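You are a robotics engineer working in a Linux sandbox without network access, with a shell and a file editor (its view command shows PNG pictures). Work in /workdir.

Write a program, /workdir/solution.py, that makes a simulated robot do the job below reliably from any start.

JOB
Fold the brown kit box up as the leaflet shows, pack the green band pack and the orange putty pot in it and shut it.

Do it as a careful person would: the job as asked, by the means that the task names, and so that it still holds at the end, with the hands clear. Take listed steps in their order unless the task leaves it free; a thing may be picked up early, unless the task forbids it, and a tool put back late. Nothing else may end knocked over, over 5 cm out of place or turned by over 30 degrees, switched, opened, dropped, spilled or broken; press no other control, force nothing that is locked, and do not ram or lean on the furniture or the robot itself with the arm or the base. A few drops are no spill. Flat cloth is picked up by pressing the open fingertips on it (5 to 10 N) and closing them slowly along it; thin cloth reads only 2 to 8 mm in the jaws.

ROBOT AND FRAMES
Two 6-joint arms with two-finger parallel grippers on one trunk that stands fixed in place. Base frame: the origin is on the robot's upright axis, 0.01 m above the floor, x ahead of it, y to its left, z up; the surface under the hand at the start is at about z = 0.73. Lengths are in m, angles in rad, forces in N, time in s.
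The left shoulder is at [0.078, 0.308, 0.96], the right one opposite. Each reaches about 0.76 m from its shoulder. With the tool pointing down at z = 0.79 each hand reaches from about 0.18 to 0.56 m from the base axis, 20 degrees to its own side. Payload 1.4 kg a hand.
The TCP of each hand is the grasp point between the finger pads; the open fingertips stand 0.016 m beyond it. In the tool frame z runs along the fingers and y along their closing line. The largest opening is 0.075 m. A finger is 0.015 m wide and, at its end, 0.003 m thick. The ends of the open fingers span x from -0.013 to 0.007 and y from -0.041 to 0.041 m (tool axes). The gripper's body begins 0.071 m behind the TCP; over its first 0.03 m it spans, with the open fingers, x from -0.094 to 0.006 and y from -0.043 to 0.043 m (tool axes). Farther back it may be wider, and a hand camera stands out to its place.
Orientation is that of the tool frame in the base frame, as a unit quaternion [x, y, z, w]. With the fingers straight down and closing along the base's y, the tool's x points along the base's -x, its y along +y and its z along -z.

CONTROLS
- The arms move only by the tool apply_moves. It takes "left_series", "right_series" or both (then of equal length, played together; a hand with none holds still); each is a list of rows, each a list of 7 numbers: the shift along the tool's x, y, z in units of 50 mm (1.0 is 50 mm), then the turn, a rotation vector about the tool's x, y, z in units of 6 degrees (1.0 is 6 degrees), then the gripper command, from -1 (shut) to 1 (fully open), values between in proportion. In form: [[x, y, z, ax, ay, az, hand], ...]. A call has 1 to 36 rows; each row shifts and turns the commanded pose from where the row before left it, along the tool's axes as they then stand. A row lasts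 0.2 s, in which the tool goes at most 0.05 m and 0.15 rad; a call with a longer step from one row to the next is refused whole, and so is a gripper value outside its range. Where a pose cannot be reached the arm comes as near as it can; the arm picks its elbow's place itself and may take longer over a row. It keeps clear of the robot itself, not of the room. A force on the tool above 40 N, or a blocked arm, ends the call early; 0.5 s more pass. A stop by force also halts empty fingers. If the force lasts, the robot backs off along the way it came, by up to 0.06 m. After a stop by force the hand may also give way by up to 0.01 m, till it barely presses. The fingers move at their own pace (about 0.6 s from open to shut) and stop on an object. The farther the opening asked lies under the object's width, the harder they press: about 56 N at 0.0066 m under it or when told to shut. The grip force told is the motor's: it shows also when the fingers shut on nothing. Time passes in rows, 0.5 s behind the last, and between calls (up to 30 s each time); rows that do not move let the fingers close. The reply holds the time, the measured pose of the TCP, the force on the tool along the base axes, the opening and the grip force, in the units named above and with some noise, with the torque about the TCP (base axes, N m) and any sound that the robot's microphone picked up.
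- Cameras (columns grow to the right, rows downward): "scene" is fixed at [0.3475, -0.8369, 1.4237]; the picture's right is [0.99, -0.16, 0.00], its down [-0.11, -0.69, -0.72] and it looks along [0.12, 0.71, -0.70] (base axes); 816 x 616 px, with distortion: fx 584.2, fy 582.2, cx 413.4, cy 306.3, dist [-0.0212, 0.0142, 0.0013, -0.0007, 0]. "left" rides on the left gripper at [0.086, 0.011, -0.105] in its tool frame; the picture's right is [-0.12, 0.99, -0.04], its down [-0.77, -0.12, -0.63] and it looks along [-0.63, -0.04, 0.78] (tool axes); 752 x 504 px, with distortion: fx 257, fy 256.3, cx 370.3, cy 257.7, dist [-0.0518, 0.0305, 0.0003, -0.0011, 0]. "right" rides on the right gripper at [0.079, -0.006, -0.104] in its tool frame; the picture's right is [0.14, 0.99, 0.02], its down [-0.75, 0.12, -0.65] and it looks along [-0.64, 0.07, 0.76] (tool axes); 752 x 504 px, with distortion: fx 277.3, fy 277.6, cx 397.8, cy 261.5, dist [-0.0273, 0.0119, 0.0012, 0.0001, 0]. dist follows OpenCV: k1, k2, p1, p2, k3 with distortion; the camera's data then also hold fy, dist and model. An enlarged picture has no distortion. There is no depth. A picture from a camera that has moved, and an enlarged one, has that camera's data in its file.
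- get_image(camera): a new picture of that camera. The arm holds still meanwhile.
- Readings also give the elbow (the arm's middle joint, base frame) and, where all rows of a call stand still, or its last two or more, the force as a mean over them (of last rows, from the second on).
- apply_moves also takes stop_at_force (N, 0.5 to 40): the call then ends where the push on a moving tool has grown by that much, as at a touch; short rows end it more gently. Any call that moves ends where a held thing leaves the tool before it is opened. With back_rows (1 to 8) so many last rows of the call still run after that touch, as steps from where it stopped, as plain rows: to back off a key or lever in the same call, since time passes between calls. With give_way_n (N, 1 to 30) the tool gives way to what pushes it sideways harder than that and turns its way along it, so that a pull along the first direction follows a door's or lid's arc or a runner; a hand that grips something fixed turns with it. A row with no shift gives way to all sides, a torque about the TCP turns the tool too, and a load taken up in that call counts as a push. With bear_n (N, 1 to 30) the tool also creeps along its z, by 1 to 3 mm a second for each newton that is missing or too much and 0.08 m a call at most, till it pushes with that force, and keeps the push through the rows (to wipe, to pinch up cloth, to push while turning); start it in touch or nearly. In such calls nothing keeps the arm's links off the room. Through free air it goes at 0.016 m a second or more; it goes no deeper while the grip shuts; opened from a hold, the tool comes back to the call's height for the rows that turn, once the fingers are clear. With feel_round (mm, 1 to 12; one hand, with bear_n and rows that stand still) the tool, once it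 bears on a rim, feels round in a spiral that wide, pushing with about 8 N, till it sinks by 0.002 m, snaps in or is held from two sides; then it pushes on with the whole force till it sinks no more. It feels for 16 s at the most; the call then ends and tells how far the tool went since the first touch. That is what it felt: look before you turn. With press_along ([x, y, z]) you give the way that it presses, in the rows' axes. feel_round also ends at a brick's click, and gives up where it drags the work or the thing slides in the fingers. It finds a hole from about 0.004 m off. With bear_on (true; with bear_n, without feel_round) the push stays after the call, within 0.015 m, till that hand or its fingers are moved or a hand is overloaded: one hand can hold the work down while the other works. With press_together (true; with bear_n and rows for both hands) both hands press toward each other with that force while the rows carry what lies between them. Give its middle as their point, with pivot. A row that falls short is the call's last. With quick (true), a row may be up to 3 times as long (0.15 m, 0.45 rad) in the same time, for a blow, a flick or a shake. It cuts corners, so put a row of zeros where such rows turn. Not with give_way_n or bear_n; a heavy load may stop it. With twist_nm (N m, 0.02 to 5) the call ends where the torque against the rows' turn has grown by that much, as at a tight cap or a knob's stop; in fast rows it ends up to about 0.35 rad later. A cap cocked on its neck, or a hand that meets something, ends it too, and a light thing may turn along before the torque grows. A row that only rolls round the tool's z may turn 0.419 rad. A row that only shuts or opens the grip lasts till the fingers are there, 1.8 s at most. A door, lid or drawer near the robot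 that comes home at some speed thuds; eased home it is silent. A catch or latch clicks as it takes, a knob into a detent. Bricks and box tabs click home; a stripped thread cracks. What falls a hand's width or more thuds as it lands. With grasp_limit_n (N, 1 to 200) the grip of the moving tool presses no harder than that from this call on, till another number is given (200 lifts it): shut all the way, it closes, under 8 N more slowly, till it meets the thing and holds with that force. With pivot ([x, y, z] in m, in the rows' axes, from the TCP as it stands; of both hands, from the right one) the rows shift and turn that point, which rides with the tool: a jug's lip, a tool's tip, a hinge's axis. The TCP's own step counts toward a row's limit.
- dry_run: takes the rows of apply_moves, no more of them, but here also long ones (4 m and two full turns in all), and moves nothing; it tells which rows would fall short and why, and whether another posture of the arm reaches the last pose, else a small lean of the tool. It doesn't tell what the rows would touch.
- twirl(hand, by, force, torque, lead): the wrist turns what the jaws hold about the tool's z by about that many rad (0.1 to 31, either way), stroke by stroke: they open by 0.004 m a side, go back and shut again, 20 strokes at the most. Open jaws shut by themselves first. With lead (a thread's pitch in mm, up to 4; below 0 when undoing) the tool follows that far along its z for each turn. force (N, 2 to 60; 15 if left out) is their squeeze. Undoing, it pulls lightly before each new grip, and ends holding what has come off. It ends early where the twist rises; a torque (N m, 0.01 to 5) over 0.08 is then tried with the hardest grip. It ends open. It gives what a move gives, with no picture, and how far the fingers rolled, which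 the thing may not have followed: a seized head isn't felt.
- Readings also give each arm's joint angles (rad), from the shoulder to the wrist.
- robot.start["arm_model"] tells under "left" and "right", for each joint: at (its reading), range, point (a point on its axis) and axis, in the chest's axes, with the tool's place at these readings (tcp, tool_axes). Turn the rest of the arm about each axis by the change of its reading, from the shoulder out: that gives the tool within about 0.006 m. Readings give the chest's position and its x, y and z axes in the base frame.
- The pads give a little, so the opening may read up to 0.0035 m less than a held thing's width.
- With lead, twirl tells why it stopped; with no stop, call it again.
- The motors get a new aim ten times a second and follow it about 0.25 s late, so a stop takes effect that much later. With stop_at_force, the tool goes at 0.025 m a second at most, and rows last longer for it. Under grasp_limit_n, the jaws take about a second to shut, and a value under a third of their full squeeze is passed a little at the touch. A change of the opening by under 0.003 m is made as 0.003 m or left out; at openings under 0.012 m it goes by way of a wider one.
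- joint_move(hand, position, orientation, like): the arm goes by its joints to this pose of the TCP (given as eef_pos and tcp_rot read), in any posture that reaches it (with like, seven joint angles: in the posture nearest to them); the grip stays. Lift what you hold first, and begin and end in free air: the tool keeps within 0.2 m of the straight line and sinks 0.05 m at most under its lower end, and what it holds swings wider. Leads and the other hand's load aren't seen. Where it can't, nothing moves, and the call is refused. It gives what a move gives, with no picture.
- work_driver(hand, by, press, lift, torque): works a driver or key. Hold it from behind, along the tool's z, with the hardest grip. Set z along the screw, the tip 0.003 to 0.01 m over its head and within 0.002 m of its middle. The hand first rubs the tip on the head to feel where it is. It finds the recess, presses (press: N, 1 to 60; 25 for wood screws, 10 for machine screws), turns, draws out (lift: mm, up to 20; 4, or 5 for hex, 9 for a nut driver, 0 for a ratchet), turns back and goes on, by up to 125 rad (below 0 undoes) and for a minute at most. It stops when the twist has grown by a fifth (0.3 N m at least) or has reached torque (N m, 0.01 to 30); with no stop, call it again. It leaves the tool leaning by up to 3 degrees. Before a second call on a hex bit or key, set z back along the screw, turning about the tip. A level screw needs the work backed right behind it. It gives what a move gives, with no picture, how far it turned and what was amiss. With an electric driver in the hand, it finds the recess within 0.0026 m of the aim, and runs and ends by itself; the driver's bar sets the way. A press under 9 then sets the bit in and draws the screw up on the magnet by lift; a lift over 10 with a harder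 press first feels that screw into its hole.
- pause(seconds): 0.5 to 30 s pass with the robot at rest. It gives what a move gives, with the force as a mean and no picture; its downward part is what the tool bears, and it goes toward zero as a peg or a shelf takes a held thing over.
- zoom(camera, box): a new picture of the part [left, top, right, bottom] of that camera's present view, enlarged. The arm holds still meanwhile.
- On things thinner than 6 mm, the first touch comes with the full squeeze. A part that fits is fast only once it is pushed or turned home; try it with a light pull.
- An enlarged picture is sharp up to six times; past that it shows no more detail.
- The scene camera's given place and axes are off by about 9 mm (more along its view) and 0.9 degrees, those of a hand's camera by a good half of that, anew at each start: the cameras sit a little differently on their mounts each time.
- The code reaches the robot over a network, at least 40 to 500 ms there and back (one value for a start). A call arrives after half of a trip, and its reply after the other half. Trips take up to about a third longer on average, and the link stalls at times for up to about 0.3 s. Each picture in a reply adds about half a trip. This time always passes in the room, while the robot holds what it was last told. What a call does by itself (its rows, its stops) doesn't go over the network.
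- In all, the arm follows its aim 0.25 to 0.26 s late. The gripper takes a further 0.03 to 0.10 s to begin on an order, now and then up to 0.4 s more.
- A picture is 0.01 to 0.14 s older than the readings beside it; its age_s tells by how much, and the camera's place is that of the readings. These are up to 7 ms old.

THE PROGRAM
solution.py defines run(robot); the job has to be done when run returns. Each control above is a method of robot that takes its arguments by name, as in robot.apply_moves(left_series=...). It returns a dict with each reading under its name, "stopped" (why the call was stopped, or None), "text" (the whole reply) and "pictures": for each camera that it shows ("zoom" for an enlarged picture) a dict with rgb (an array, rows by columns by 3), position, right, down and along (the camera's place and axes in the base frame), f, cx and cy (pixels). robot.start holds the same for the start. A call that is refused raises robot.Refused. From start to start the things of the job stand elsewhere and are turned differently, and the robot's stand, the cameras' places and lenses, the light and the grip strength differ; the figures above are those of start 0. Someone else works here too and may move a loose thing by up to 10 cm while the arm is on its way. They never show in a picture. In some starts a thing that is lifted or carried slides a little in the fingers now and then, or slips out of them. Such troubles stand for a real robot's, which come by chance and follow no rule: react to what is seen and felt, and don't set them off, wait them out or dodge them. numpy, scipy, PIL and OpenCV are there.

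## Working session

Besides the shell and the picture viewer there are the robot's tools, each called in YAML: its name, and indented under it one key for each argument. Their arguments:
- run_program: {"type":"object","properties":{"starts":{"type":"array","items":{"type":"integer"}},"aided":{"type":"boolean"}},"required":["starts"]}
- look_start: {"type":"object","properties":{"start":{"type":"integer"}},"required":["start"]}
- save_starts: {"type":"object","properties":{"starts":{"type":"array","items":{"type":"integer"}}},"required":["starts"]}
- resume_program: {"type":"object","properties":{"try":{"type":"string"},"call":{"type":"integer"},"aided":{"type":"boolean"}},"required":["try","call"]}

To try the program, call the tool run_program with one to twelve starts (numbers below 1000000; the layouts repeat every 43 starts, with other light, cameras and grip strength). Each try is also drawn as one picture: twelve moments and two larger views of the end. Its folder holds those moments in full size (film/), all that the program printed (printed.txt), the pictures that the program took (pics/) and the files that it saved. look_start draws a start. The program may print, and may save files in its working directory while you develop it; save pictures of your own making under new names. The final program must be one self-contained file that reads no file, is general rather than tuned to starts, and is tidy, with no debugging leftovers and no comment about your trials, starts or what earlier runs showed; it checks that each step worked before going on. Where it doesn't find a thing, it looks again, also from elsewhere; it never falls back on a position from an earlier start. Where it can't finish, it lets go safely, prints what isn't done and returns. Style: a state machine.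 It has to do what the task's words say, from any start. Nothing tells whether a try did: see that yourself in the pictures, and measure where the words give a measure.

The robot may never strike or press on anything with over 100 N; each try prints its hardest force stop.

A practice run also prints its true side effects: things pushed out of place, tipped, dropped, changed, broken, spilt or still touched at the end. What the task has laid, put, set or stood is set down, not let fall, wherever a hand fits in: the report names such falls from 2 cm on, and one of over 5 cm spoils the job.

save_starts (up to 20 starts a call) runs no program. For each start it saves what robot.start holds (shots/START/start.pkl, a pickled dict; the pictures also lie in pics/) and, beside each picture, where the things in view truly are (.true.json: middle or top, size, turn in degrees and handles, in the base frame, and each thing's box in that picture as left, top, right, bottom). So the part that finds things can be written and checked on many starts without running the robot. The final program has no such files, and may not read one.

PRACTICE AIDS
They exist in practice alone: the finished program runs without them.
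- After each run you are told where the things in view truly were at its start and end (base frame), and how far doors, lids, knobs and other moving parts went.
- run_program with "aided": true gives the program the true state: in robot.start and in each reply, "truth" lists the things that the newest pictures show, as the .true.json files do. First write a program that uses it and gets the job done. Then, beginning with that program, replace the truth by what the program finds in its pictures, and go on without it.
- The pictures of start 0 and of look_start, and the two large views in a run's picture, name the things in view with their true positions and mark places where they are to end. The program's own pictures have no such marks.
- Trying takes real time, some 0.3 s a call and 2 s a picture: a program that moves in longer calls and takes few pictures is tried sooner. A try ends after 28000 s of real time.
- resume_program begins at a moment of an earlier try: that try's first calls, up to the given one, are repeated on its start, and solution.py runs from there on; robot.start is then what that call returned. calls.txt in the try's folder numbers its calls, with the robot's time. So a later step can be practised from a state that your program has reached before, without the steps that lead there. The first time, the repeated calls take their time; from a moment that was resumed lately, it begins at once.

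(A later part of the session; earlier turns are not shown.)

run_program:
  starts: [0,1,3,7,13]
  aided: true

```text
start 0: the program ran to its end; ended at 1403 s after 684 calls; force stops 0; side effects: none; picture: runs/073_start0/film.png
truly, at the start (base frame, m): brown kit box middle [0.387, -0.178, 0.732], turned -168.0 degrees; green band pack middle [0.556, 0.026, 0.749], turned 94.0 degrees; brown kit box inside top [0.388, -0.18, 0.733], turned -168.0 degrees; orange putty pot middle [0.591, -0.101, 0.752], turned 96.0 degrees; blue lead middle [0.452, 0.393, 0.743]; brown kit box right side middle [0.272, -0.202, 0.732], turned to -0.0 degrees (shut 90.0, open 0.0); red lead middle [0.452, 0.361, 0.743]; brown kit box back wall middle [0.409, -0.284, 0.732], turned to 0.0 degrees (shut 90.0, open 0.0); brown kit box right back ear middle [0.294, -0.307, 0.732], turned to -0.0 degrees (shut 90.0, open 0.0); black lead middle [0.453, 0.33, 0.743]; brown kit box front wall middle [0.366, -0.072, 0.732], turned to 0.1 degrees (shut 90.0, open 0.0); brown kit box right front ear middle [0.25, -0.097, 0.732], turned to 0.1 degrees (shut 90.0, open 0.0); blue plug middle [0.223, 0.39, 0.747], turned 90.0 degrees; red plug middle [0.224, 0.359, 0.747], turned -88.0 degrees; yellow lead middle [0.453, 0.299, 0.743]; brown kit box wall top middle [0.36, -0.043, 0.732], turned to 0.0 degrees (shut 90.0, open 0.0)
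truly, at the end (base frame, m): brown kit box middle [0.402, -0.053, 0.732], turned -175.0 degrees; green band pack middle [0.425, -0.053, 0.742], turned -58.0 degrees; brown kit box inside top [0.402, -0.055, 0.733], turned -175.0 degrees; orange putty pot middle [0.357, -0.067, 0.745], turned 114.0 degrees; blue shorts middle [0.376, -0.621, 0.757], its own corners (two of the hem, then the upper outer ends) [[0.327, -0.611, 0.731], [0.335, -0.737, 0.732], [0.442, -0.749, 0.734], [0.464, -0.596, 0.733]], the middle of its top edge [0.396, -0.704, 0.731], 19% lying open; blue lead middle [0.452, 0.393, 0.743]; red lead middle [0.452, 0.361, 0.743]; black lead middle [0.453, 0.33, 0.743]; suction unit middle [0.324, 0.179, 0.789], turned -179.0 degrees; electrotherapy board middle [0.453, 0.27, 0.735], turned -179.0 degrees; brown kit box right back ear middle [0.347, -0.137, 0.758], turned to 89.7 degrees (shut 90.0, open 0.0); brown kit box back wall middle [0.409, -0.136, 0.758], turned to 87.6 degrees (shut 90.0, open 0.0)
truly, parts that move: brown kit box right side turns from 90 (shut) to 0 (open) degrees: -0 at the start, -0 to 140.4 on the way, 90 at the end; brown kit box back wall turns from 90 (shut) to 0 (open) degrees: 0 at the start, -1.4 to 90.6 on the way, 87.6 at the end; brown kit box right back ear turns from 90 (shut) to 0 (open) degrees: -0 at the start, -11.9 to 161.2 on the way, 89.7 at the end; brown kit box front wall turns from 90 (shut) to 0 (open) degrees: 0.1 at the start, 0 to 92.1 on the way, 89.5 at the end; brown kit box right front ear turns from 90 (shut) to 0 (open) degrees: 0.1 at the start, -11.9 to 125.1 on the way, 89.6 at the end; brown kit box wall top turns from 90 (shut) to 0 (open) degrees: 0 at the start, -0.2 to 86.6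 on the way, 85.2 at the end; brown kit box left side turns from 90 (shut) to 0 (open) degrees: -0 at the start, -0 to 140.2 on the way, 89.3 at the end; brown kit box inner wall turns from 90 (shut) to 0 (open) degrees: 0 at the start, 0 to 119.6 on the way, 94 at the end

start 1: the program ran to its end; ended at 1803 s after 792 calls; force stops 0; side effects: loan shorts was pushed out of place; kit putty is still touched; picture: runs/073_start1/film.png
truly, at the start (base frame, m): brown kit box middle [0.369, -0.184, 0.747], turned 178.0 degrees; green band pack middle [0.562, 0.032, 0.764], turned 136.0 degrees; brown kit box inside top [0.369, -0.186, 0.749], turned 178.0 degrees; orange putty pot middle [0.577, -0.098, 0.767], turned 116.0 degrees; blue plug middle [0.243, 0.411, 0.762], turned 87.0 degrees; red plug middle [0.241, 0.38, 0.762], turned -91.0 degrees; black plug middle [0.24, 0.349, 0.762], turned 87.0 degrees; yellow plug middle [0.239, 0.318, 0.762], turned 87.0 degrees; brown kit box back wall middle [0.365, -0.292, 0.747], turned to 0.1 degrees (shut 90.0, open 0.0); brown kit box right side middle [0.251, -0.179, 0.747], turned to 0.0 degrees (shut 90.0, open 0.0); brown kit box right back ear middle [0.247, -0.287, 0.747], turned to 0.0 degrees (shut 90.0, open 0.0); green plug middle [0.238, 0.288, 0.762], turned 87.0 degrees; brown kit box front wall middle [0.373, -0.076, 0.747], turned to -0.0 degrees (shut 90.0, open 0.0); blue lead middle [0.471, 0.402, 0.758]; suction unit middle [0.333, 0.195, 0.804], turned 178.0 degrees; red lead middle [0.47, 0.371, 0.758]
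truly, at the end (base frame, m): brown kit box middle [0.392, -0.037, 0.747], turned -175.0 degrees; green band pack middle [0.36, -0.022, 0.757], turned 78.0 degrees; brown kit box inside top [0.392, -0.038, 0.748], turned -175.0 degrees; orange putty pot middle [0.427, -0.038, 0.855], turned 156.0 degrees; brown kit box left side middle [0.483, -0.029, 0.774], turned to 89.0 degrees (shut 90.0, open 0.0); brown kit box wall top middle [0.385, 0.042, 0.801], turned to 82.2 degrees (shut 90.0, open 0.0); brown kit box left back ear middle [0.46, -0.106, 0.774], turned to 96.7 degrees (shut 90.0, open 0.0); brown kit box inner wall middle [0.386, 0.038, 0.775], turned to 97.0 degrees (shut 90.0, open 0.0); brown kit box front wall middle [0.385, 0.045, 0.774], turned to 89.5 degrees (shut 90.0, open 0.0); brown kit box back wall middle [0.4, -0.141, 0.761], turned to 31.3 degrees (shut 90.0, open 0.0); brown kit box right back ear middle [0.336, -0.118, 0.774], turned to 92.3 degrees (shut 90.0, open 0.0); brown kit box right side middle [0.3, -0.044, 0.774], turned to 89.9 degrees (shut 90.0, open 0.0); brown kit box left lid wing middle [0.492, -0.191, 0.849], turned to 88.3 degrees (shut 90.0, open 0.0); kit goods board middle [0.569, -0.016, 0.75], turned -81.0 degrees; brown kit box lid middle [0.406, -0.211, 0.834], turned to 19.5 degrees (shut 90.0, open 0.0); brown kit box right lid wing middle [0.321, -0.205, 0.849], turned to 98.4 degrees (shut 90.0, open 0.0)
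truly, parts that move: brown kit box back wall turns from 90 (shut) to 0 (open) degrees: 0.1 at the start, -0.6 to 90.7 on the way, 31.3 at the end; brown kit box right side turns from 90 (shut) to 0 (open) degrees: 0 at the start, 0 to 135 on the way, 89.9 at the end; brown kit box right back ear turns from 90 (shut) to 0 (open) degrees: 0 at the start, -1.4 to 156.3 on the way, 92.3 at the end; brown kit box front wall turns from 90 (shut) to 0 (open) degrees: -0 at the start, -0 to 92 on the way, 89.5 at the end; brown kit box left side turns from 90 (shut) to 0 (open) degrees: 0 at the start, 0 to 145.1 on the way, 89 at the end; brown kit box right front ear turns from 90 (shut) to 0 (open) degrees: -0 at the start, -1.4 to 136.9 on the way, 89.6 at the end; brown kit box lid turns from 90 (shut) to 0 (open) degrees: 0.5 at the start, 0 to 52.1 on the way, 19.5 at the end; brown kit box left back ear turns from 90 (shut) to 0 (open) degrees: 0 at the start, -24.4 to 165.4 on the way, 96.7 at the end
Not done: packing the band pack and the putty pot, and all that follows it (the box does not look as expected).

start 3: the program ran to its end; ended at 894 s after 348 calls; force stops 0; side effects: none; picture: runs/073_start3/film.png
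truly, at the start (base frame, m): brown kit box middle [0.425, -0.093, 0.746], turned 150.0 degrees; green band pack middle [0.636, 0.085, 0.764], turned -70.0 degrees; brown kit box inside top [0.425, -0.095, 0.748], turned 150.0 degrees; orange putty pot middle [0.671, -0.005, 0.767], turned -156.0 degrees; suction unit middle [0.417, 0.237, 0.803], turned -178.0 degrees; brown kit box right front ear middle [0.377, 0.059, 0.746], turned to -0.0 degrees (shut 90.0, open 0.0); brown kit box right back ear middle [0.269, -0.128, 0.746], turned to 0.0 degrees (shut 90.0, open 0.0); brown kit box back wall middle [0.371, -0.187, 0.746], turned to -0.0 degrees (shut 90.0, open 0.0); brown kit box right lid wing middle [0.225, -0.226, 0.746], turned to 0.0 degrees (shut 90.0, open 0.0); brown kit box right side middle [0.323, -0.035, 0.746], turned to 0.0 degrees (shut 90.0, open 0.0); brown kit box lid middle [0.32, -0.277, 0.746], turned to -0.0 degrees (shut 90.0, open 0.0); green plug middle [0.315, 0.321, 0.762], turned 92.0 degrees; brown kit box wall top middle [0.494, 0.026, 0.746], turned to -0.0 degrees (shut 90.0, open 0.0); brown kit box front wall middle [0.479, 0.0, 0.746], turned to -0.0 degrees (shut 90.0, open 0.0); brown kit box inner wall middle [0.509, 0.052, 0.746], turned to -0.0 degrees (shut 90.0, open 0.0); brown kit box left back ear middle [0.474, -0.245, 0.746], turned to 0.0 degrees (shut 90.0, open 0.0)
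truly, at the end (base frame, m): brown kit box middle [0.409, -0.086, 0.747], turned -174.0 degrees; green band pack middle [0.636, 0.085, 0.764], turned -70.0 degrees; brown kit box inside top [0.41, -0.087, 0.748], turned -174.0 degrees; orange putty pot middle [0.671, -0.005, 0.767], turned -156.0 degrees; blue plug middle [0.309, 0.445, 0.762], turned 91.0 degrees; brown kit box right lid wing middle [0.326, -0.31, 0.747], turned to 0.2 degrees (shut 90.0, open 0.0); brown kit box lid flap middle [0.442, -0.394, 0.747], turned to 0.0 degrees (shut 90.0, open 0.0); blue shorts middle [0.494, -0.565, 0.778], its own corners (two of the hem, then the upper outer ends) [[0.443, -0.559, 0.746], [0.454, -0.678, 0.746], [0.563, -0.686, 0.75], [0.582, -0.536, 0.748]], the middle of its top edge [0.516, -0.643, 0.746], 19% lying open; suction unit middle [0.417, 0.237, 0.803], turned -178.0 degrees; brown kit box lid middle [0.432, -0.296, 0.746], turned to 0.2 degrees (shut 90.0, open 0.0); blue lead middle [0.538, 0.454, 0.758]; brown kit box right back ear middle [0.315, -0.203, 0.77], turned to -13.8 degrees (shut 90.0, open 0.0); electrotherapy board middle [0.543, 0.332, 0.75], turned -178.0 degrees; brown kit box back wall middle [0.421, -0.193, 0.747], turned to -0.0 degrees (shut 90.0, open 0.0); brown kit box left lid wing middle [0.539, -0.288, 0.747], turned to 0.0 degrees (shut 90.0, open 0.0); brown kit box right side middle [0.31, -0.096, 0.772], turned to 72.0 degrees (shut 90.0, open 0.0)
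truly, parts that move: brown kit box right front ear turns from 90 (shut) to 0 (open) degrees: -0 at the start, -40.8 to -0 on the way, -15.2 at the end; brown kit box right back ear turns from 90 (shut) to 0 (open) degrees: 0 at the start, -40.7 to 0.1 on the way, -13.8 at the end; brown kit box back wall turns from 90 (shut) to 0 (open) degrees: -0 at the start, -0.7 to 0.5 on the way, -0 at the end; brown kit box right lid wing turns from 90 (shut) to 0 (open) degrees: 0 at the start, 0 to 0.2 on the way, 0.2 at the end; brown kit box right side turns from 90 (shut) to 0 (open) degrees: 0 at the start, 0 to 149.9 on the way, 72 at the end; brown kit box lid turns from 90 (shut) to 0 (open) degrees: -0 at the start, -0 to 0.2 on the way, 0.2 at the end; brown kit box wall top turns from 90 (shut) to 0 (open) degrees: -0 at the start, -0.1 to 0.5 on the way, 0.5 at the end; brown kit box front wall turns from 90 (shut) to 0 (open) degrees: -0 at the start, -1.8 to 0.2 on the way, -1 at the end
Not done: turning the ears in, and all that follows it (the fingertips met nothing).

start 7: the program ran to its end; ended at 1653 s after 531 calls; force stops 0; side effects: loan shorts was pushed out of place; picture: runs/073_start7/film.png
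truly, at the start (base frame, m): brown kit box middle [0.295, -0.149, 0.733], turned 176.0 degrees; green band pack middle [0.514, 0.027, 0.751], turned 102.0 degrees; brown kit box inside top [0.295, -0.15, 0.735], turned 176.0 degrees; orange putty pot middle [0.531, -0.071, 0.754], turned 116.0 degrees; red plug middle [0.212, 0.418, 0.749], turned -95.0 degrees; black plug middle [0.208, 0.387, 0.749], turned 83.0 degrees; blue plug middle [0.215, 0.449, 0.749], turned 83.0 degrees; brown kit box back wall middle [0.288, -0.257, 0.733], turned to 0.0 degrees (shut 90.0, open 0.0); yellow plug middle [0.205, 0.357, 0.749], turned 83.0 degrees; brown kit box lid middle [0.281, -0.359, 0.734], turned to 0.5 degrees (shut 90.0, open 0.0); suction unit middle [0.29, 0.227, 0.79], turned 174.0 degrees; green plug middle [0.202, 0.326, 0.749], turned 83.0 degrees; brown kit box left back ear middle [0.405, -0.264, 0.733], turned to -0.0 degrees (shut 90.0, open 0.0); brown kit box left lid wing middle [0.388, -0.37, 0.734], turned to -0.0 degrees (shut 90.0, open 0.0); red lead middle [0.439, 0.393, 0.745]; black lead middle [0.436, 0.362, 0.745]
truly, at the end (base frame, m): brown kit box middle [0.363, -0.104, 0.733], turned -172.0 degrees; green band pack middle [0.516, 0.026, 0.751], turned 102.0 degrees; brown kit box inside top [0.363, -0.106, 0.735], turned -172.0 degrees; orange putty pot middle [0.532, -0.072, 0.754], turned 115.0 degrees; blue shorts middle [0.291, -0.541, 0.758], its own corners (two of the hem, then the upper outer ends) [[0.255, -0.501, 0.733], [0.188, -0.637, 0.733], [0.273, -0.688, 0.736], [0.378, -0.576, 0.735]], the middle of its top edge [0.258, -0.623, 0.733], 20% lying open; blue lead middle [0.442, 0.424, 0.745]; brown kit box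 right lid wing middle [0.287, -0.332, 0.733], turned to 0.5 degrees (shut 90.0, open 0.0); red lead middle [0.439, 0.393, 0.745]; brown kit box lid flap middle [0.408, -0.411, 0.733], turned to 0.3 degrees (shut 90.0, open 0.0); suction unit middle [0.29, 0.227, 0.79], turned 174.0 degrees; brown kit box lid middle [0.393, -0.313, 0.733], turned to 0.1 degrees (shut 90.0, open 0.0); electrotherapy board middle [0.429, 0.302, 0.737], turned 174.0 degrees; brown kit box right back ear middle [0.296, -0.193, 0.771], turned to 89.7 degrees (shut 90.0, open 0.0); brown kit box back wall middle [0.378, -0.211, 0.733], turned to -0.1 degrees (shut 90.0, open 0.0); brown kit box left lid wing middle [0.5, -0.301, 0.733], turned to 0.2 degrees (shut 90.0, open 0.0); brown kit box right side middle [0.259, -0.119, 0.757], turned to 61.1 degrees (shut 90.0, open 0.0)
truly, parts that move: brown kit box back wall turns from 90 (shut) to 0 (open) degrees: 0 at the start, -0.2 to 1.8 on the way, -0.1 at the end; brown kit box lid turns from 90 (shut) to 0 (open) degrees: 0.5 at the start, -0 to 0.9 on the way, 0.1 at the end; brown kit box left back ear turns from 90 (shut) to 0 (open) degrees: -0 at the start, -40.8 to -0 on the way, -20.3 at the end; brown kit box left lid wing turns from 90 (shut) to 0 (open) degrees: -0 at the start, -0 to 0.2 on the way, 0.2 at the end; brown kit box right lid wing turns from 90 (shut) to 0 (open) degrees: -0 at the start, -0 to 0.6 on the way, 0.5 at the end; brown kit box lid flap turns from 90 (shut) to 0 (open) degrees: 0.1 at the start, 0.1 to 0.3 on the way, 0.3 at the end; brown kit box left side turns from 90 (shut) to 0 (open) degrees: -0 at the start, -0 to 149.9 on the way, 76.9 at the end; brown kit box right side turns from 90 (shut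) to 0 (open) degrees: 0 at the start, 0 to 119.3 on the way, 61.1 at the end
Not done: turning the ears in, and all that follows it (the hands have no room for the next step).

start 13: the program ran to its end; ended at 1403 s after 777 calls; force stops 0; side effects: none; picture: runs/073_start13/film.png
truly, at the start (base frame, m): brown kit box middle [0.397, -0.136, 0.74], turned 145.0 degrees; green band pack middle [0.637, 0.04, 0.758], turned -50.0 degrees; brown kit box inside top [0.396, -0.137, 0.742], turned 145.0 degrees; orange putty pot middle [0.635, -0.067, 0.761], turned -7.0 degrees; brown kit box back wall middle [0.335, -0.225, 0.74], turned to -0.0 degrees (shut 90.0, open 0.0); blue plug middle [0.256, 0.432, 0.756], turned 90.0 degrees; red plug middle [0.256, 0.401, 0.756], turned -88.0 degrees; brown kit box right back ear middle [0.239, -0.157, 0.74], turned to 0.0 degrees (shut 90.0, open 0.0); black plug middle [0.257, 0.37, 0.756], turned 90.0 degrees; brown kit box right side middle [0.299, -0.069, 0.74], turned to 0.0 degrees (shut 90.0, open 0.0); yellow plug middle [0.257, 0.339, 0.756], turned 90.0 degrees; brown kit box left back ear middle [0.433, -0.291, 0.74], turned to 0.0 degrees (shut 90.0, open 0.0); brown kit box lid middle [0.277, -0.31, 0.74], turned to -0.0 degrees (shut 90.0, open 0.0); brown kit box left side middle [0.494, -0.203, 0.74], turned to -0.0 degrees (shut 90.0, open 0.0); green plug middle [0.258, 0.308, 0.756], turned 91.0 degrees; brown kit box right lid wing middle [0.186, -0.251, 0.74], turned to 0.0 degrees (shut 90.0, open 0.0)
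truly, at the end (base frame, m): brown kit box middle [0.394, -0.026, 0.74], turned -178.0 degrees; green band pack middle [0.617, 0.043, 0.758], turned -48.0 degrees; brown kit box inside top [0.394, -0.028, 0.742], turned -178.0 degrees; orange putty pot middle [0.426, -0.024, 0.754], turned -40.0 degrees; blue plug middle [0.256, 0.432, 0.756], turned 90.0 degrees; red plug middle [0.256, 0.401, 0.756], turned -88.0 degrees; black plug middle [0.257, 0.37, 0.756], turned 90.0 degrees; blue shorts middle [0.415, -0.582, 0.772], its own corners (two of the hem, then the upper outer ends) [[0.364, -0.574, 0.74], [0.372, -0.694, 0.74], [0.481, -0.705, 0.744], [0.504, -0.555, 0.742]], the middle of its top edge [0.434, -0.66, 0.74], 19% lying open; brown kit box lid flap middle [0.402, -0.212, 0.924], turned to 69.4 degrees (shut 90.0, open 0.0); blue lead middle [0.484, 0.436, 0.752]; red lead middle [0.485, 0.405, 0.752]; suction unit middle [0.358, 0.222, 0.797], turned -179.0 degrees; brown kit box right lid wing middle [0.313, -0.175, 0.854], turned to 90.6 degrees (shut 90.0, open 0.0); black lead middle [0.486, 0.373, 0.752]; brown kit box lid middle [0.401, -0.187, 0.841], turned to 18.3 degrees (shut 90.0, open 0.0); electrotherapy board middle [0.486, 0.314, 0.744], turned -179.0 degrees
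truly, parts that move: brown kit box back wall turns from 90 (shut) to 0 (open) degrees: -0 at the start, -1.5 to 90.5 on the way, 40.9 at the end; brown kit box right back ear turns from 90 (shut) to 0 (open) degrees: 0 at the start, -18.4 to 155.7 on the way, 90.6 at the end; brown kit box right side turns from 90 (shut) to 0 (open) degrees: 0 at the start, 0 to 142.9 on the way, 89.7 at the end; brown kit box left back ear turns from 90 (shut) to 0 (open) degrees: 0 at the start, -32.7 to 165.3 on the way, 96.1 at the end; brown kit box lid turns from 90 (shut) to 0 (open) degrees: -0 at the start, -0.2 to 38.9 on the way, 18.3 at the end; brown kit box left side turns from 90 (shut) to 0 (open) degrees: -0 at the start, -0 to 148 on the way, 88.9 at the end; brown kit box right lid wing turns from 90 (shut) to 0 (open) degrees: 0 at the start, 0 to 156.3 on the way, 90.6 at the end; brown kit box front wall turns from 90 (shut) to 0 (open) degrees: -0 at the start, -0 to 92.9 on the way, 89.6 at the end
Not done: packing the band pack and the putty pot, and all that follows it (the green band pack cannot be taken).
```

```bash
cd /workdir; ls; ls -t runs 2>/dev/null | head; cat L; cat mk; wc -l src/*
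```

```text
L
P
__pycache__
dev.py
ed.py
exp
fake.py
last
mk
montage.py
old
pics
runs
shots
solution.py
src
start0
tmp
073_start1
073_start7
073_start0
073_start13
073_start3
072_start1
072_start17
071_start12
071_start10
071_start7
#!/usr/bin/env python3
"""compact log: ./L [rundir-prefix] [from-call] [to-call]"""
import sys,glob,re
a=sys.argv[1:];V='-v' in a;a=[x for x in a if x!='-v']
if a and ':' in a[0]: a[0]=a[0].replace(':','_start')
d=sorted(glob.glob('/workdir/runs/'+(a[0] if a and a[0]!='.' else '')+('' if a and '_' in a[0] else '*')))[-1]
lo=int(a[1]) if len(a)>1 else 0;hi=int(a[2]) if len(a)>2 else 1e9
out=[];n=0
for l in open(d+'/log.txt').read().split('\n'):
    m=re.match(r'#(\d+) (.*)',l)
    if m: n=int(m[1])
    if not lo<=n<=hi or not V and (' tip ' in l or ' drive ' in l or ' stand ' in l and float(l.split()[-2])>0) or 'Peer' in l or re.search(r' felt -?[01]\.',l) or re.match(r'\s*[~^]+$',l) or l.startswith('    '): continue
    l=re.sub(r'\s+',' ',l).replace('[ ','[').replace(' ]',']').replace('. ',' ').replace('.]',']')
    if not V: l=re.sub(r' Hold .*|planned | x \[.*?\]','',l)
    if m and m[2].startswith('CK') and out: out[-1]+=' CK'+(m[1] if not out[-1].startswith('#'+m[1]+' ') else '')
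    elif m and re.match(r't[\d.]+ ?(\w+=|$)',m[2]) and out: out[-1]+=' '+' '.join(m[2].split()[1:])
    elif m and m[2].startswith('drive') and out and ' drive' in out[-1]: out[-1]+=' |'+m[2][5:]
    elif l.startswith(' File'): out[-1]+=' >'+l.split(' in ')[-1]+':'+l.split('line ')[1].split(',')[0]
    else: out.append(l[:260])
if not V:
    def dull(l):
        m=re.match(r'#\d+ fit \w+ ([\d.]+) \S+ \S+ \S+( d \S+ \S+ \S+ \S+)? *$',l);return m and float(m[1])>.6
    out=[re.sub(r' \[\d+ -?\d+\] -?\d+ d',' d',l) for l in out if not dull(l)]
print(d);print('\n'.join(out))
#!/bin/bash
cd /workdir; cat src/[a-z]_*.py exp/harness.py $1 > solution.py; echo "CK='$2'" >> solution.py; python3 -m py_compile solution.py
   218 src/a_geom.py
    72 src/b_box.py
   246 src/c_belief.py
   213 src/d_fit.py
   210 src/e_room.py
   198 src/f_rig.py
   328 src/g_strokes.py
   470 src/h_skills.py
   221 src/i_table.py
   210 src/j_pack.py
   295 src/k_job.py
  2681 total
```

```bash
cd /workdir; cat src/k_job.py
```

```text
# ----------------------------------------------------------------------------
# The job, as a state machine
# ----------------------------------------------------------------------------

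SIDES = ("near", "far")
EARS = ("far back ear", "near back ear", "far front ear", "near front ear")
HINGE = [(0,), (180,)]
RAISING = [(0, 0, 0), (5, 20, 15), (10, 42, 20), (30, 43, 20), (65, 44, 20), (90, 50, 22)]
LIFTED = 9
ON_FLOOR = (-65, 65), (-65, 65)
ON_LID = (-65, 65), (-230, -160)
ANYWHERE = (-76, 76), (-200, 170)

# Where the box should stand for a step (x, distance from the instruments, yaw), and a spot
# beside the card that must be free for a fingertip; lengths in mm.
Place = collections.namedtuple("Place", "x distance yaw spot", defaults=[(0, 0)])
WALL_PLACE = Place(395, 250, 5, (0, 200))
LID_PLACE = Place(385, 175, 3, (0, -315))
VARIATIONS = np.array([(0, 0, 0), (0, 0, -10), (0, 0, 10), (25, 0, 0), (-25, 0, 0), (0, 35, 0), (0, -35, 0),
                       (-25, 0, -18), (25, 0, 18)])

# The angle at which a crease should rest, below which it is folded again, and below which it
# is of no use; the furthest that it can be folded; where the box is held; and where it stands.
Crease = collections.namedtuple("Crease", "rest good least furthest hold place")
CREASES = {
    "near": Crease(86, 78, 66, 165, ON_FLOOR, Place(405, 250, 8, (-153, 0))),
    "far": Crease(86, 78, 66, 165, ON_FLOOR, Place(385, 250, 5, (153, -30))),
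    "far back ear": Crease(92, 87, 78, 160, ANYWHERE, WALL_PLACE),
    "near back ear": Crease(92, 87, 78, 160, ANYWHERE, WALL_PLACE),
    "far front ear": Crease(78, 68, 58, 155, ANYWHERE, WALL_PLACE),
    "near front ear": Crease(78, 68, 58, 155, ANYWHERE, WALL_PLACE),
    "far wing": Crease(97, 91, 84, 172, ON_LID, Place(370, 115, 0, (142, -230))),
    "near wing": Crease(97, 91, 84, 172, ON_LID, Place(395, 115, 6, (-142, -230))),
    "flap": Crease(66, 56, 45, 150, ON_LID, Place(390, 115, 4, (0, -343))),
}


class Defeat(Exception):
    """The job cannot be finished."""


class Job(Packer):
    """Each state makes one step, or finds its part done, and gives the next state."""

    def __init__(self, robot):
        super().__init__(robot)
        self.tries = collections.Counter()

    def run(self):
        state, upset = self.survey, False
        try:
            while state:
                try:
                    if upset:
                        self.recover()
                    upset = False
                    state = state()
                    checkpoint(self, state)
                except (Trouble, self.robot.Refused) as trouble:
                    log('TROUBLE', trouble)
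                    upset = True
                    self.count(state.__name__, 8, trouble)
        except Defeat as defeat:
            print("Not done: %s, and all that follows it (%s)." % (state.__doc__.lower().rstrip("."), defeat))
        self.withdraw()

    def count(self, what, most, complaint):
        """Counts a try at something, and gives the number of earlier ones."""
        self.tries[what] += 1
        if self.tries[what] > most:
            raise Defeat(complaint)
        return self.tries[what] - 1

    def let_go(self):
        """Frees and lifts the working hand and then the holding one; a carried item is kept."""
        holding, self.hold = self.hold and self.hold.hand, None
        for hand in sorted(HANDS, key=lambda name: name == holding):
            gap = SHUT if self.carrying(hand) else min(self.gap(hand) + 0.015, OPEN)
            rise = self.table + 0.11 - apply(self.pose(hand), TIP)[2]
            if rise > 0:
                with contextlib.suppress(Trouble):
                    self.move(hand, [self.pose(hand), gap, gap, shifted(self.pose(hand), rise * Z)], 0.015)
        if not any(map(self.carrying, HANDS)):
            self.taken = None

    def withdraw(self):
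        self.let_go()
        with contextlib.suppress(Trouble, self.robot.Refused):
            if self.taken:
                self.carry(self.taken.pose(0.05))
                self.set_down(self.taken.pose(0), self.taken.gap, 0.05)
            for hand in HANDS:
                self.park(hand)

    def recover(self):
        """After a step has gone wrong: gets clear and sees anew where the box is and how it is folded."""
        self.let_go()
        self.rehearsed = []
        if self.map and not self.taken:
            for hand in HANDS:
                with contextlib.suppress(Trouble):
                    self.park(hand)
            self.belief.loosen_box(8 * MM, 3)
            self.inspect(self.expected)

    def inspect(self, folds):
        """Looks at the box with each hand's camera in turn."""
        frames = panel_frames(self.belief.angles)
        target = np.mean([0 * Z] + [apply(frames[name], PANELS[name].hinge) for name in folds], 0) * [1, 1, 0]
        self.lift_off()
        turn = CHANCE.uniform(-25, 25)
        self.take_in([self.peer(hand, apply(self.belief.box, target), turn) for hand in HANDS], folds)

    def crowding(self, stand, spot):
        """By how much, at this stand, the card lacks free table, and a spot beside it."""
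        belief = self.belief
        rim = np.vstack([a + (np.roll(a, 1, 0) - a) * share for a in outlines(belief.angles) for share in (0, 0.33, 0.67)])
        rim, pose = rim[rim[:, 2] < 0.025], belief.box_at(stand)
        spot = apply(pose, [(*spot, 0)] * np.array(MM))
        return np.maximum([6 * MM - self.map.clearance(apply(pose, rim)).min(),
                           -self.map.clearance(apply(blend(belief.box, pose, 0.5), rim)).min() / 2,
                           0.1 - self.map.support(pose[:3, 3]),
                           18 * MM - self.map.clearance(spot).min(), 14 * MM - self.map.support(spot).min()], 0)

    def stands(self, place):
        """Free stands for the box near a place; first the present one, if it is nearly as good."""
        def misfit(stand, wish):
            distance = self.map.before_fence(stand * (1, 1, 0))
            return np.r_[((stand[0] / MM, distance / MM, stand[2]) - wish) / (20, 20, 7),
                         self.crowding(stand, place.spot) / (5 * MM)]

        for number, wish in enumerate(place[:3] + VARIATIONS):
            ideal = np.array([wish[0] * MM, self.map.before_fence(wish[0] * MM * X) - wish[1] * MM, wish[2]])
            best = min((least_squares(misfit, ideal + offset, x_scale=(0.02, 0.02, 7), diff_step=0.01, args=(wish,))
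                        for offset in block((-0.02, 0.02), (-0.02, 0.02), (-8, 8))), key=lambda result: result.cost)
            if number == 0 and (misfit(self.belief.stand, wish) ** 2).sum() / 2 < best.cost + 1.5:
                yield self.belief.stand
            yield best.x

    def perform(self, place, step):
        """Makes a step, after sliding the box to where the hands have room for it."""
        belief, rehearsals = self.belief, []
        walls = [side for side in SIDES if belief.angles[side] > 60]
        for stand in self.stands(place) if walls else [belief.stand]:
            rehearsals.append(Rehearsal(self, stand, step))
            log('stand', (stand * [1000, 1000, 1]).round(), round(rehearsals[-1].room * 1000, 1), round(self.crowding(stand, place.spot).max() * 1000))
            if rehearsals[-1].room > -0.7 * MM * len(rehearsals):
                break
        best = max(rehearsals, key=lambda rehearsal: rehearsal.room - 1.5 * MM * rehearsal.elsewhere)
        if best.room < TIGHT:
            raise NoRoom("the hands have no room for the next step")
        if best.elsewhere:
            cloth = self.map.cloth_on(apply(belief.box, outline) for outline in outlines(belief.angles))
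            self.shift(walls, best.stand, None if self.tries["slide"] else cloth)
            self.tries["slide"] += 1
        self.rehearsed = best.plans if (np.abs(belief.stand - best.stand) < (8 * MM, 8 * MM, 2.5)).all() else []
        return step(self)

    def wanting(self, names):
        """Those of these creases that have to be folded further."""
        return [name for name in names if self.belief.angles[name]
                < (CREASES[name].good if self.tries["fold", name] < 2 else CREASES[name].least)]

    def next_stroke(self, name):
        """Lifts a flat panel off the table, or folds it so far that it springs back to its rest."""
        crease = CREASES[name]
        peak = min(ELASTIC + crease.rest / self.keep, crease.furthest)
        if name in EARS:
            return lambda hands: hands.tuck(name, crease.hold, peak)
        if self.belief.angles[name] > LIFTED:
            return lambda hands: hands.push((name,), HINGE, crease.hold, peak, 7.5 if name in SIDES else 6)
        force = (9 if name in SIDES else 8) + self.tries["lift", name]
        return lambda hands: hands.prise((name,), HINGE, crease.hold, force)

    def crease(self, name):
        """Makes the next stroke on a crease, and learns how much of a fold the card keeps."""
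        crease, belief = CREASES[name], self.belief
        reached = self.perform(crease.place, self.next_stroke(name))
        if reached is None:
            self.count(("lift", name), 5, "the %s panel does not lift" % name)
            return
        self.count(("fold", name), 5, "the %s panel does not stay folded" % name)
        if belief.doubt(name) > 4:
            self.inspect({name: crease.rest})
        if belief.angles[name] > 0.6 * crease.rest and reached > 90:
            self.keep = np.clip(belief.angles[name] / (reached - ELASTIC), 0.4, 0.8)

    def survey(self):
        """Finding the box."""
        belief = self.belief
        belief.mean[:3] = 0.4, -0.15, 0.737
        if locate_box(belief, [self.overview(), *map(self.picture, HANDS)], np.arange(0, 360, 4)) < 0.6:
            for hand in HANDS:
                self.travel(hand, forward(hand, PARKED[hand] * CHANCE.uniform(0.3, 1, 6)), OPEN)
            raise Trouble("no flat box is to be seen")
        sides = apply(belief.box, np.vstack(outlines({})))[:, 1]
        self.obstacles = {"left": block((0, 1), (sides.max(), 1), (0, self.table + 0.125)),
                          "right": block((0.2, 1), (-1, sides.min()), (0, self.table + 0.07))}
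        views = self.calibrate("right") + self.calibrate("left")
        self.park("left")
        views.append(self.overview())
        fit_box(belief, views[-1:])
        self.map = TableMap(belief, views)
        self.obstacles = dict(self.map.pieces)
        for item in self.items:
            self.sight(item, views)
        return self.sides

    def sides(self):
        """Folding the sides up."""
        def ease(side):
            room = Rehearsal(self, self.belief.stand, self.next_stroke(side)).room
            return min(room, ENOUGH) - self.crowding(self.belief.stand, CREASES[side].place.spot).sum() / 2

        order = sorted(SIDES, key=self.belief.angles.get, reverse=True)
        if self.belief.angles[order[0]] <= LIFTED:
            order.sort(key=ease, reverse=True)
        return self.fold_all(order, self.sides, self.ears)

    def fold_all(self, names, this, following):
        wanting = self.wanting(names)
        if wanting:
            self.crease(wanting[0])
        return this if wanting else following

    def ears(self):
        """Turning the ears in."""
        return self.fold_all(EARS, self.ears, self.front)

    def front(self):
        """Rolling the front wall over till its tabs click."""
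        angles = [self.belief.angles[name] for name in FRONT]
        if sum(angles) > 255:
            return self.wings
        behind = (-65, 65), (-65, 0)
        if apply(panel_frame("inner", self.belief.angles), PANELS["inner"].spot(PANELS["inner"].length))[2] < 9 * MM:
            force = 8 + self.count(("lift", FRONT), 6, "the front wall does not lift") / 2
            self.perform(WALL_PLACE, lambda hands: hands.prise(FRONT, RAISING, behind, force, 70))
        elif angles[0] < 25:
            self.count(("fold", FRONT), 4, "the front wall does not stay up")
            self.perform(WALL_PLACE, lambda hands: hands.push(FRONT, RAISING, behind, 140, 6))
        else:
            self.count(("roll", FRONT), 4, "the tabs do not click")
            self.perform(WALL_PLACE, lambda hands: hands.roll(((-65, 65), (-200, 0))))
        return self.front

    def wings(self):
        """Creasing the lid's wings and flap."""
        return self.fold_all(["far wing", "near wing", "flap"], self.wings, self.back)

    def back(self):
        """Raising the back wall and the lid."""
        if self.belief.angles["back"] > 22:
            return self.pack
        if self.belief.angles["lid"] + self.belief.angles["back"] < 10:
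            earlier = self.count(("lift", LID), 5, "the lid does not lift")
            spots = (-45, 45), (20, 50)
            self.perform(LID_PLACE, lambda hands: hands.prise(LID, HINGE, spots, 7 + earlier / 2, 40 + 2 * earlier))
        else:
            self.count(("fold", LID), 4, "the back wall does not stay up")
            self.perform(LID_PLACE, Hands.raise_back)
        return self.back

    def pack(self):
        """Packing the band pack and the putty pot."""
        loose = [item for item in self.items if not item.packed]
        if not loose:
            return self.shut
        if self.taken:
            self.put()
            return self.pack
        self.count("take", 12, "the %s cannot be taken" % loose[0].name)
        for item in loose:
            self.seek(item)
            with contextlib.suppress(NoRoom):
                self.take(item)
                return self.pack
        self.drag(loose[0])
        return self.pack

    def shut(self):
        """Shutting the lid."""
        if self.belief.angles["back"] + self.belief.angles["lid"] > 175:
            return None
        for item in self.items:
            self.obstacles.pop(item.name, None)
        self.count("shut", 4, "the lid does not stay shut")
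        self.perform(LID_PLACE._replace(spot=(0, 0)), Hands.shut_lid)
        return self.shut


def run(robot):
    Job(robot).run()
```

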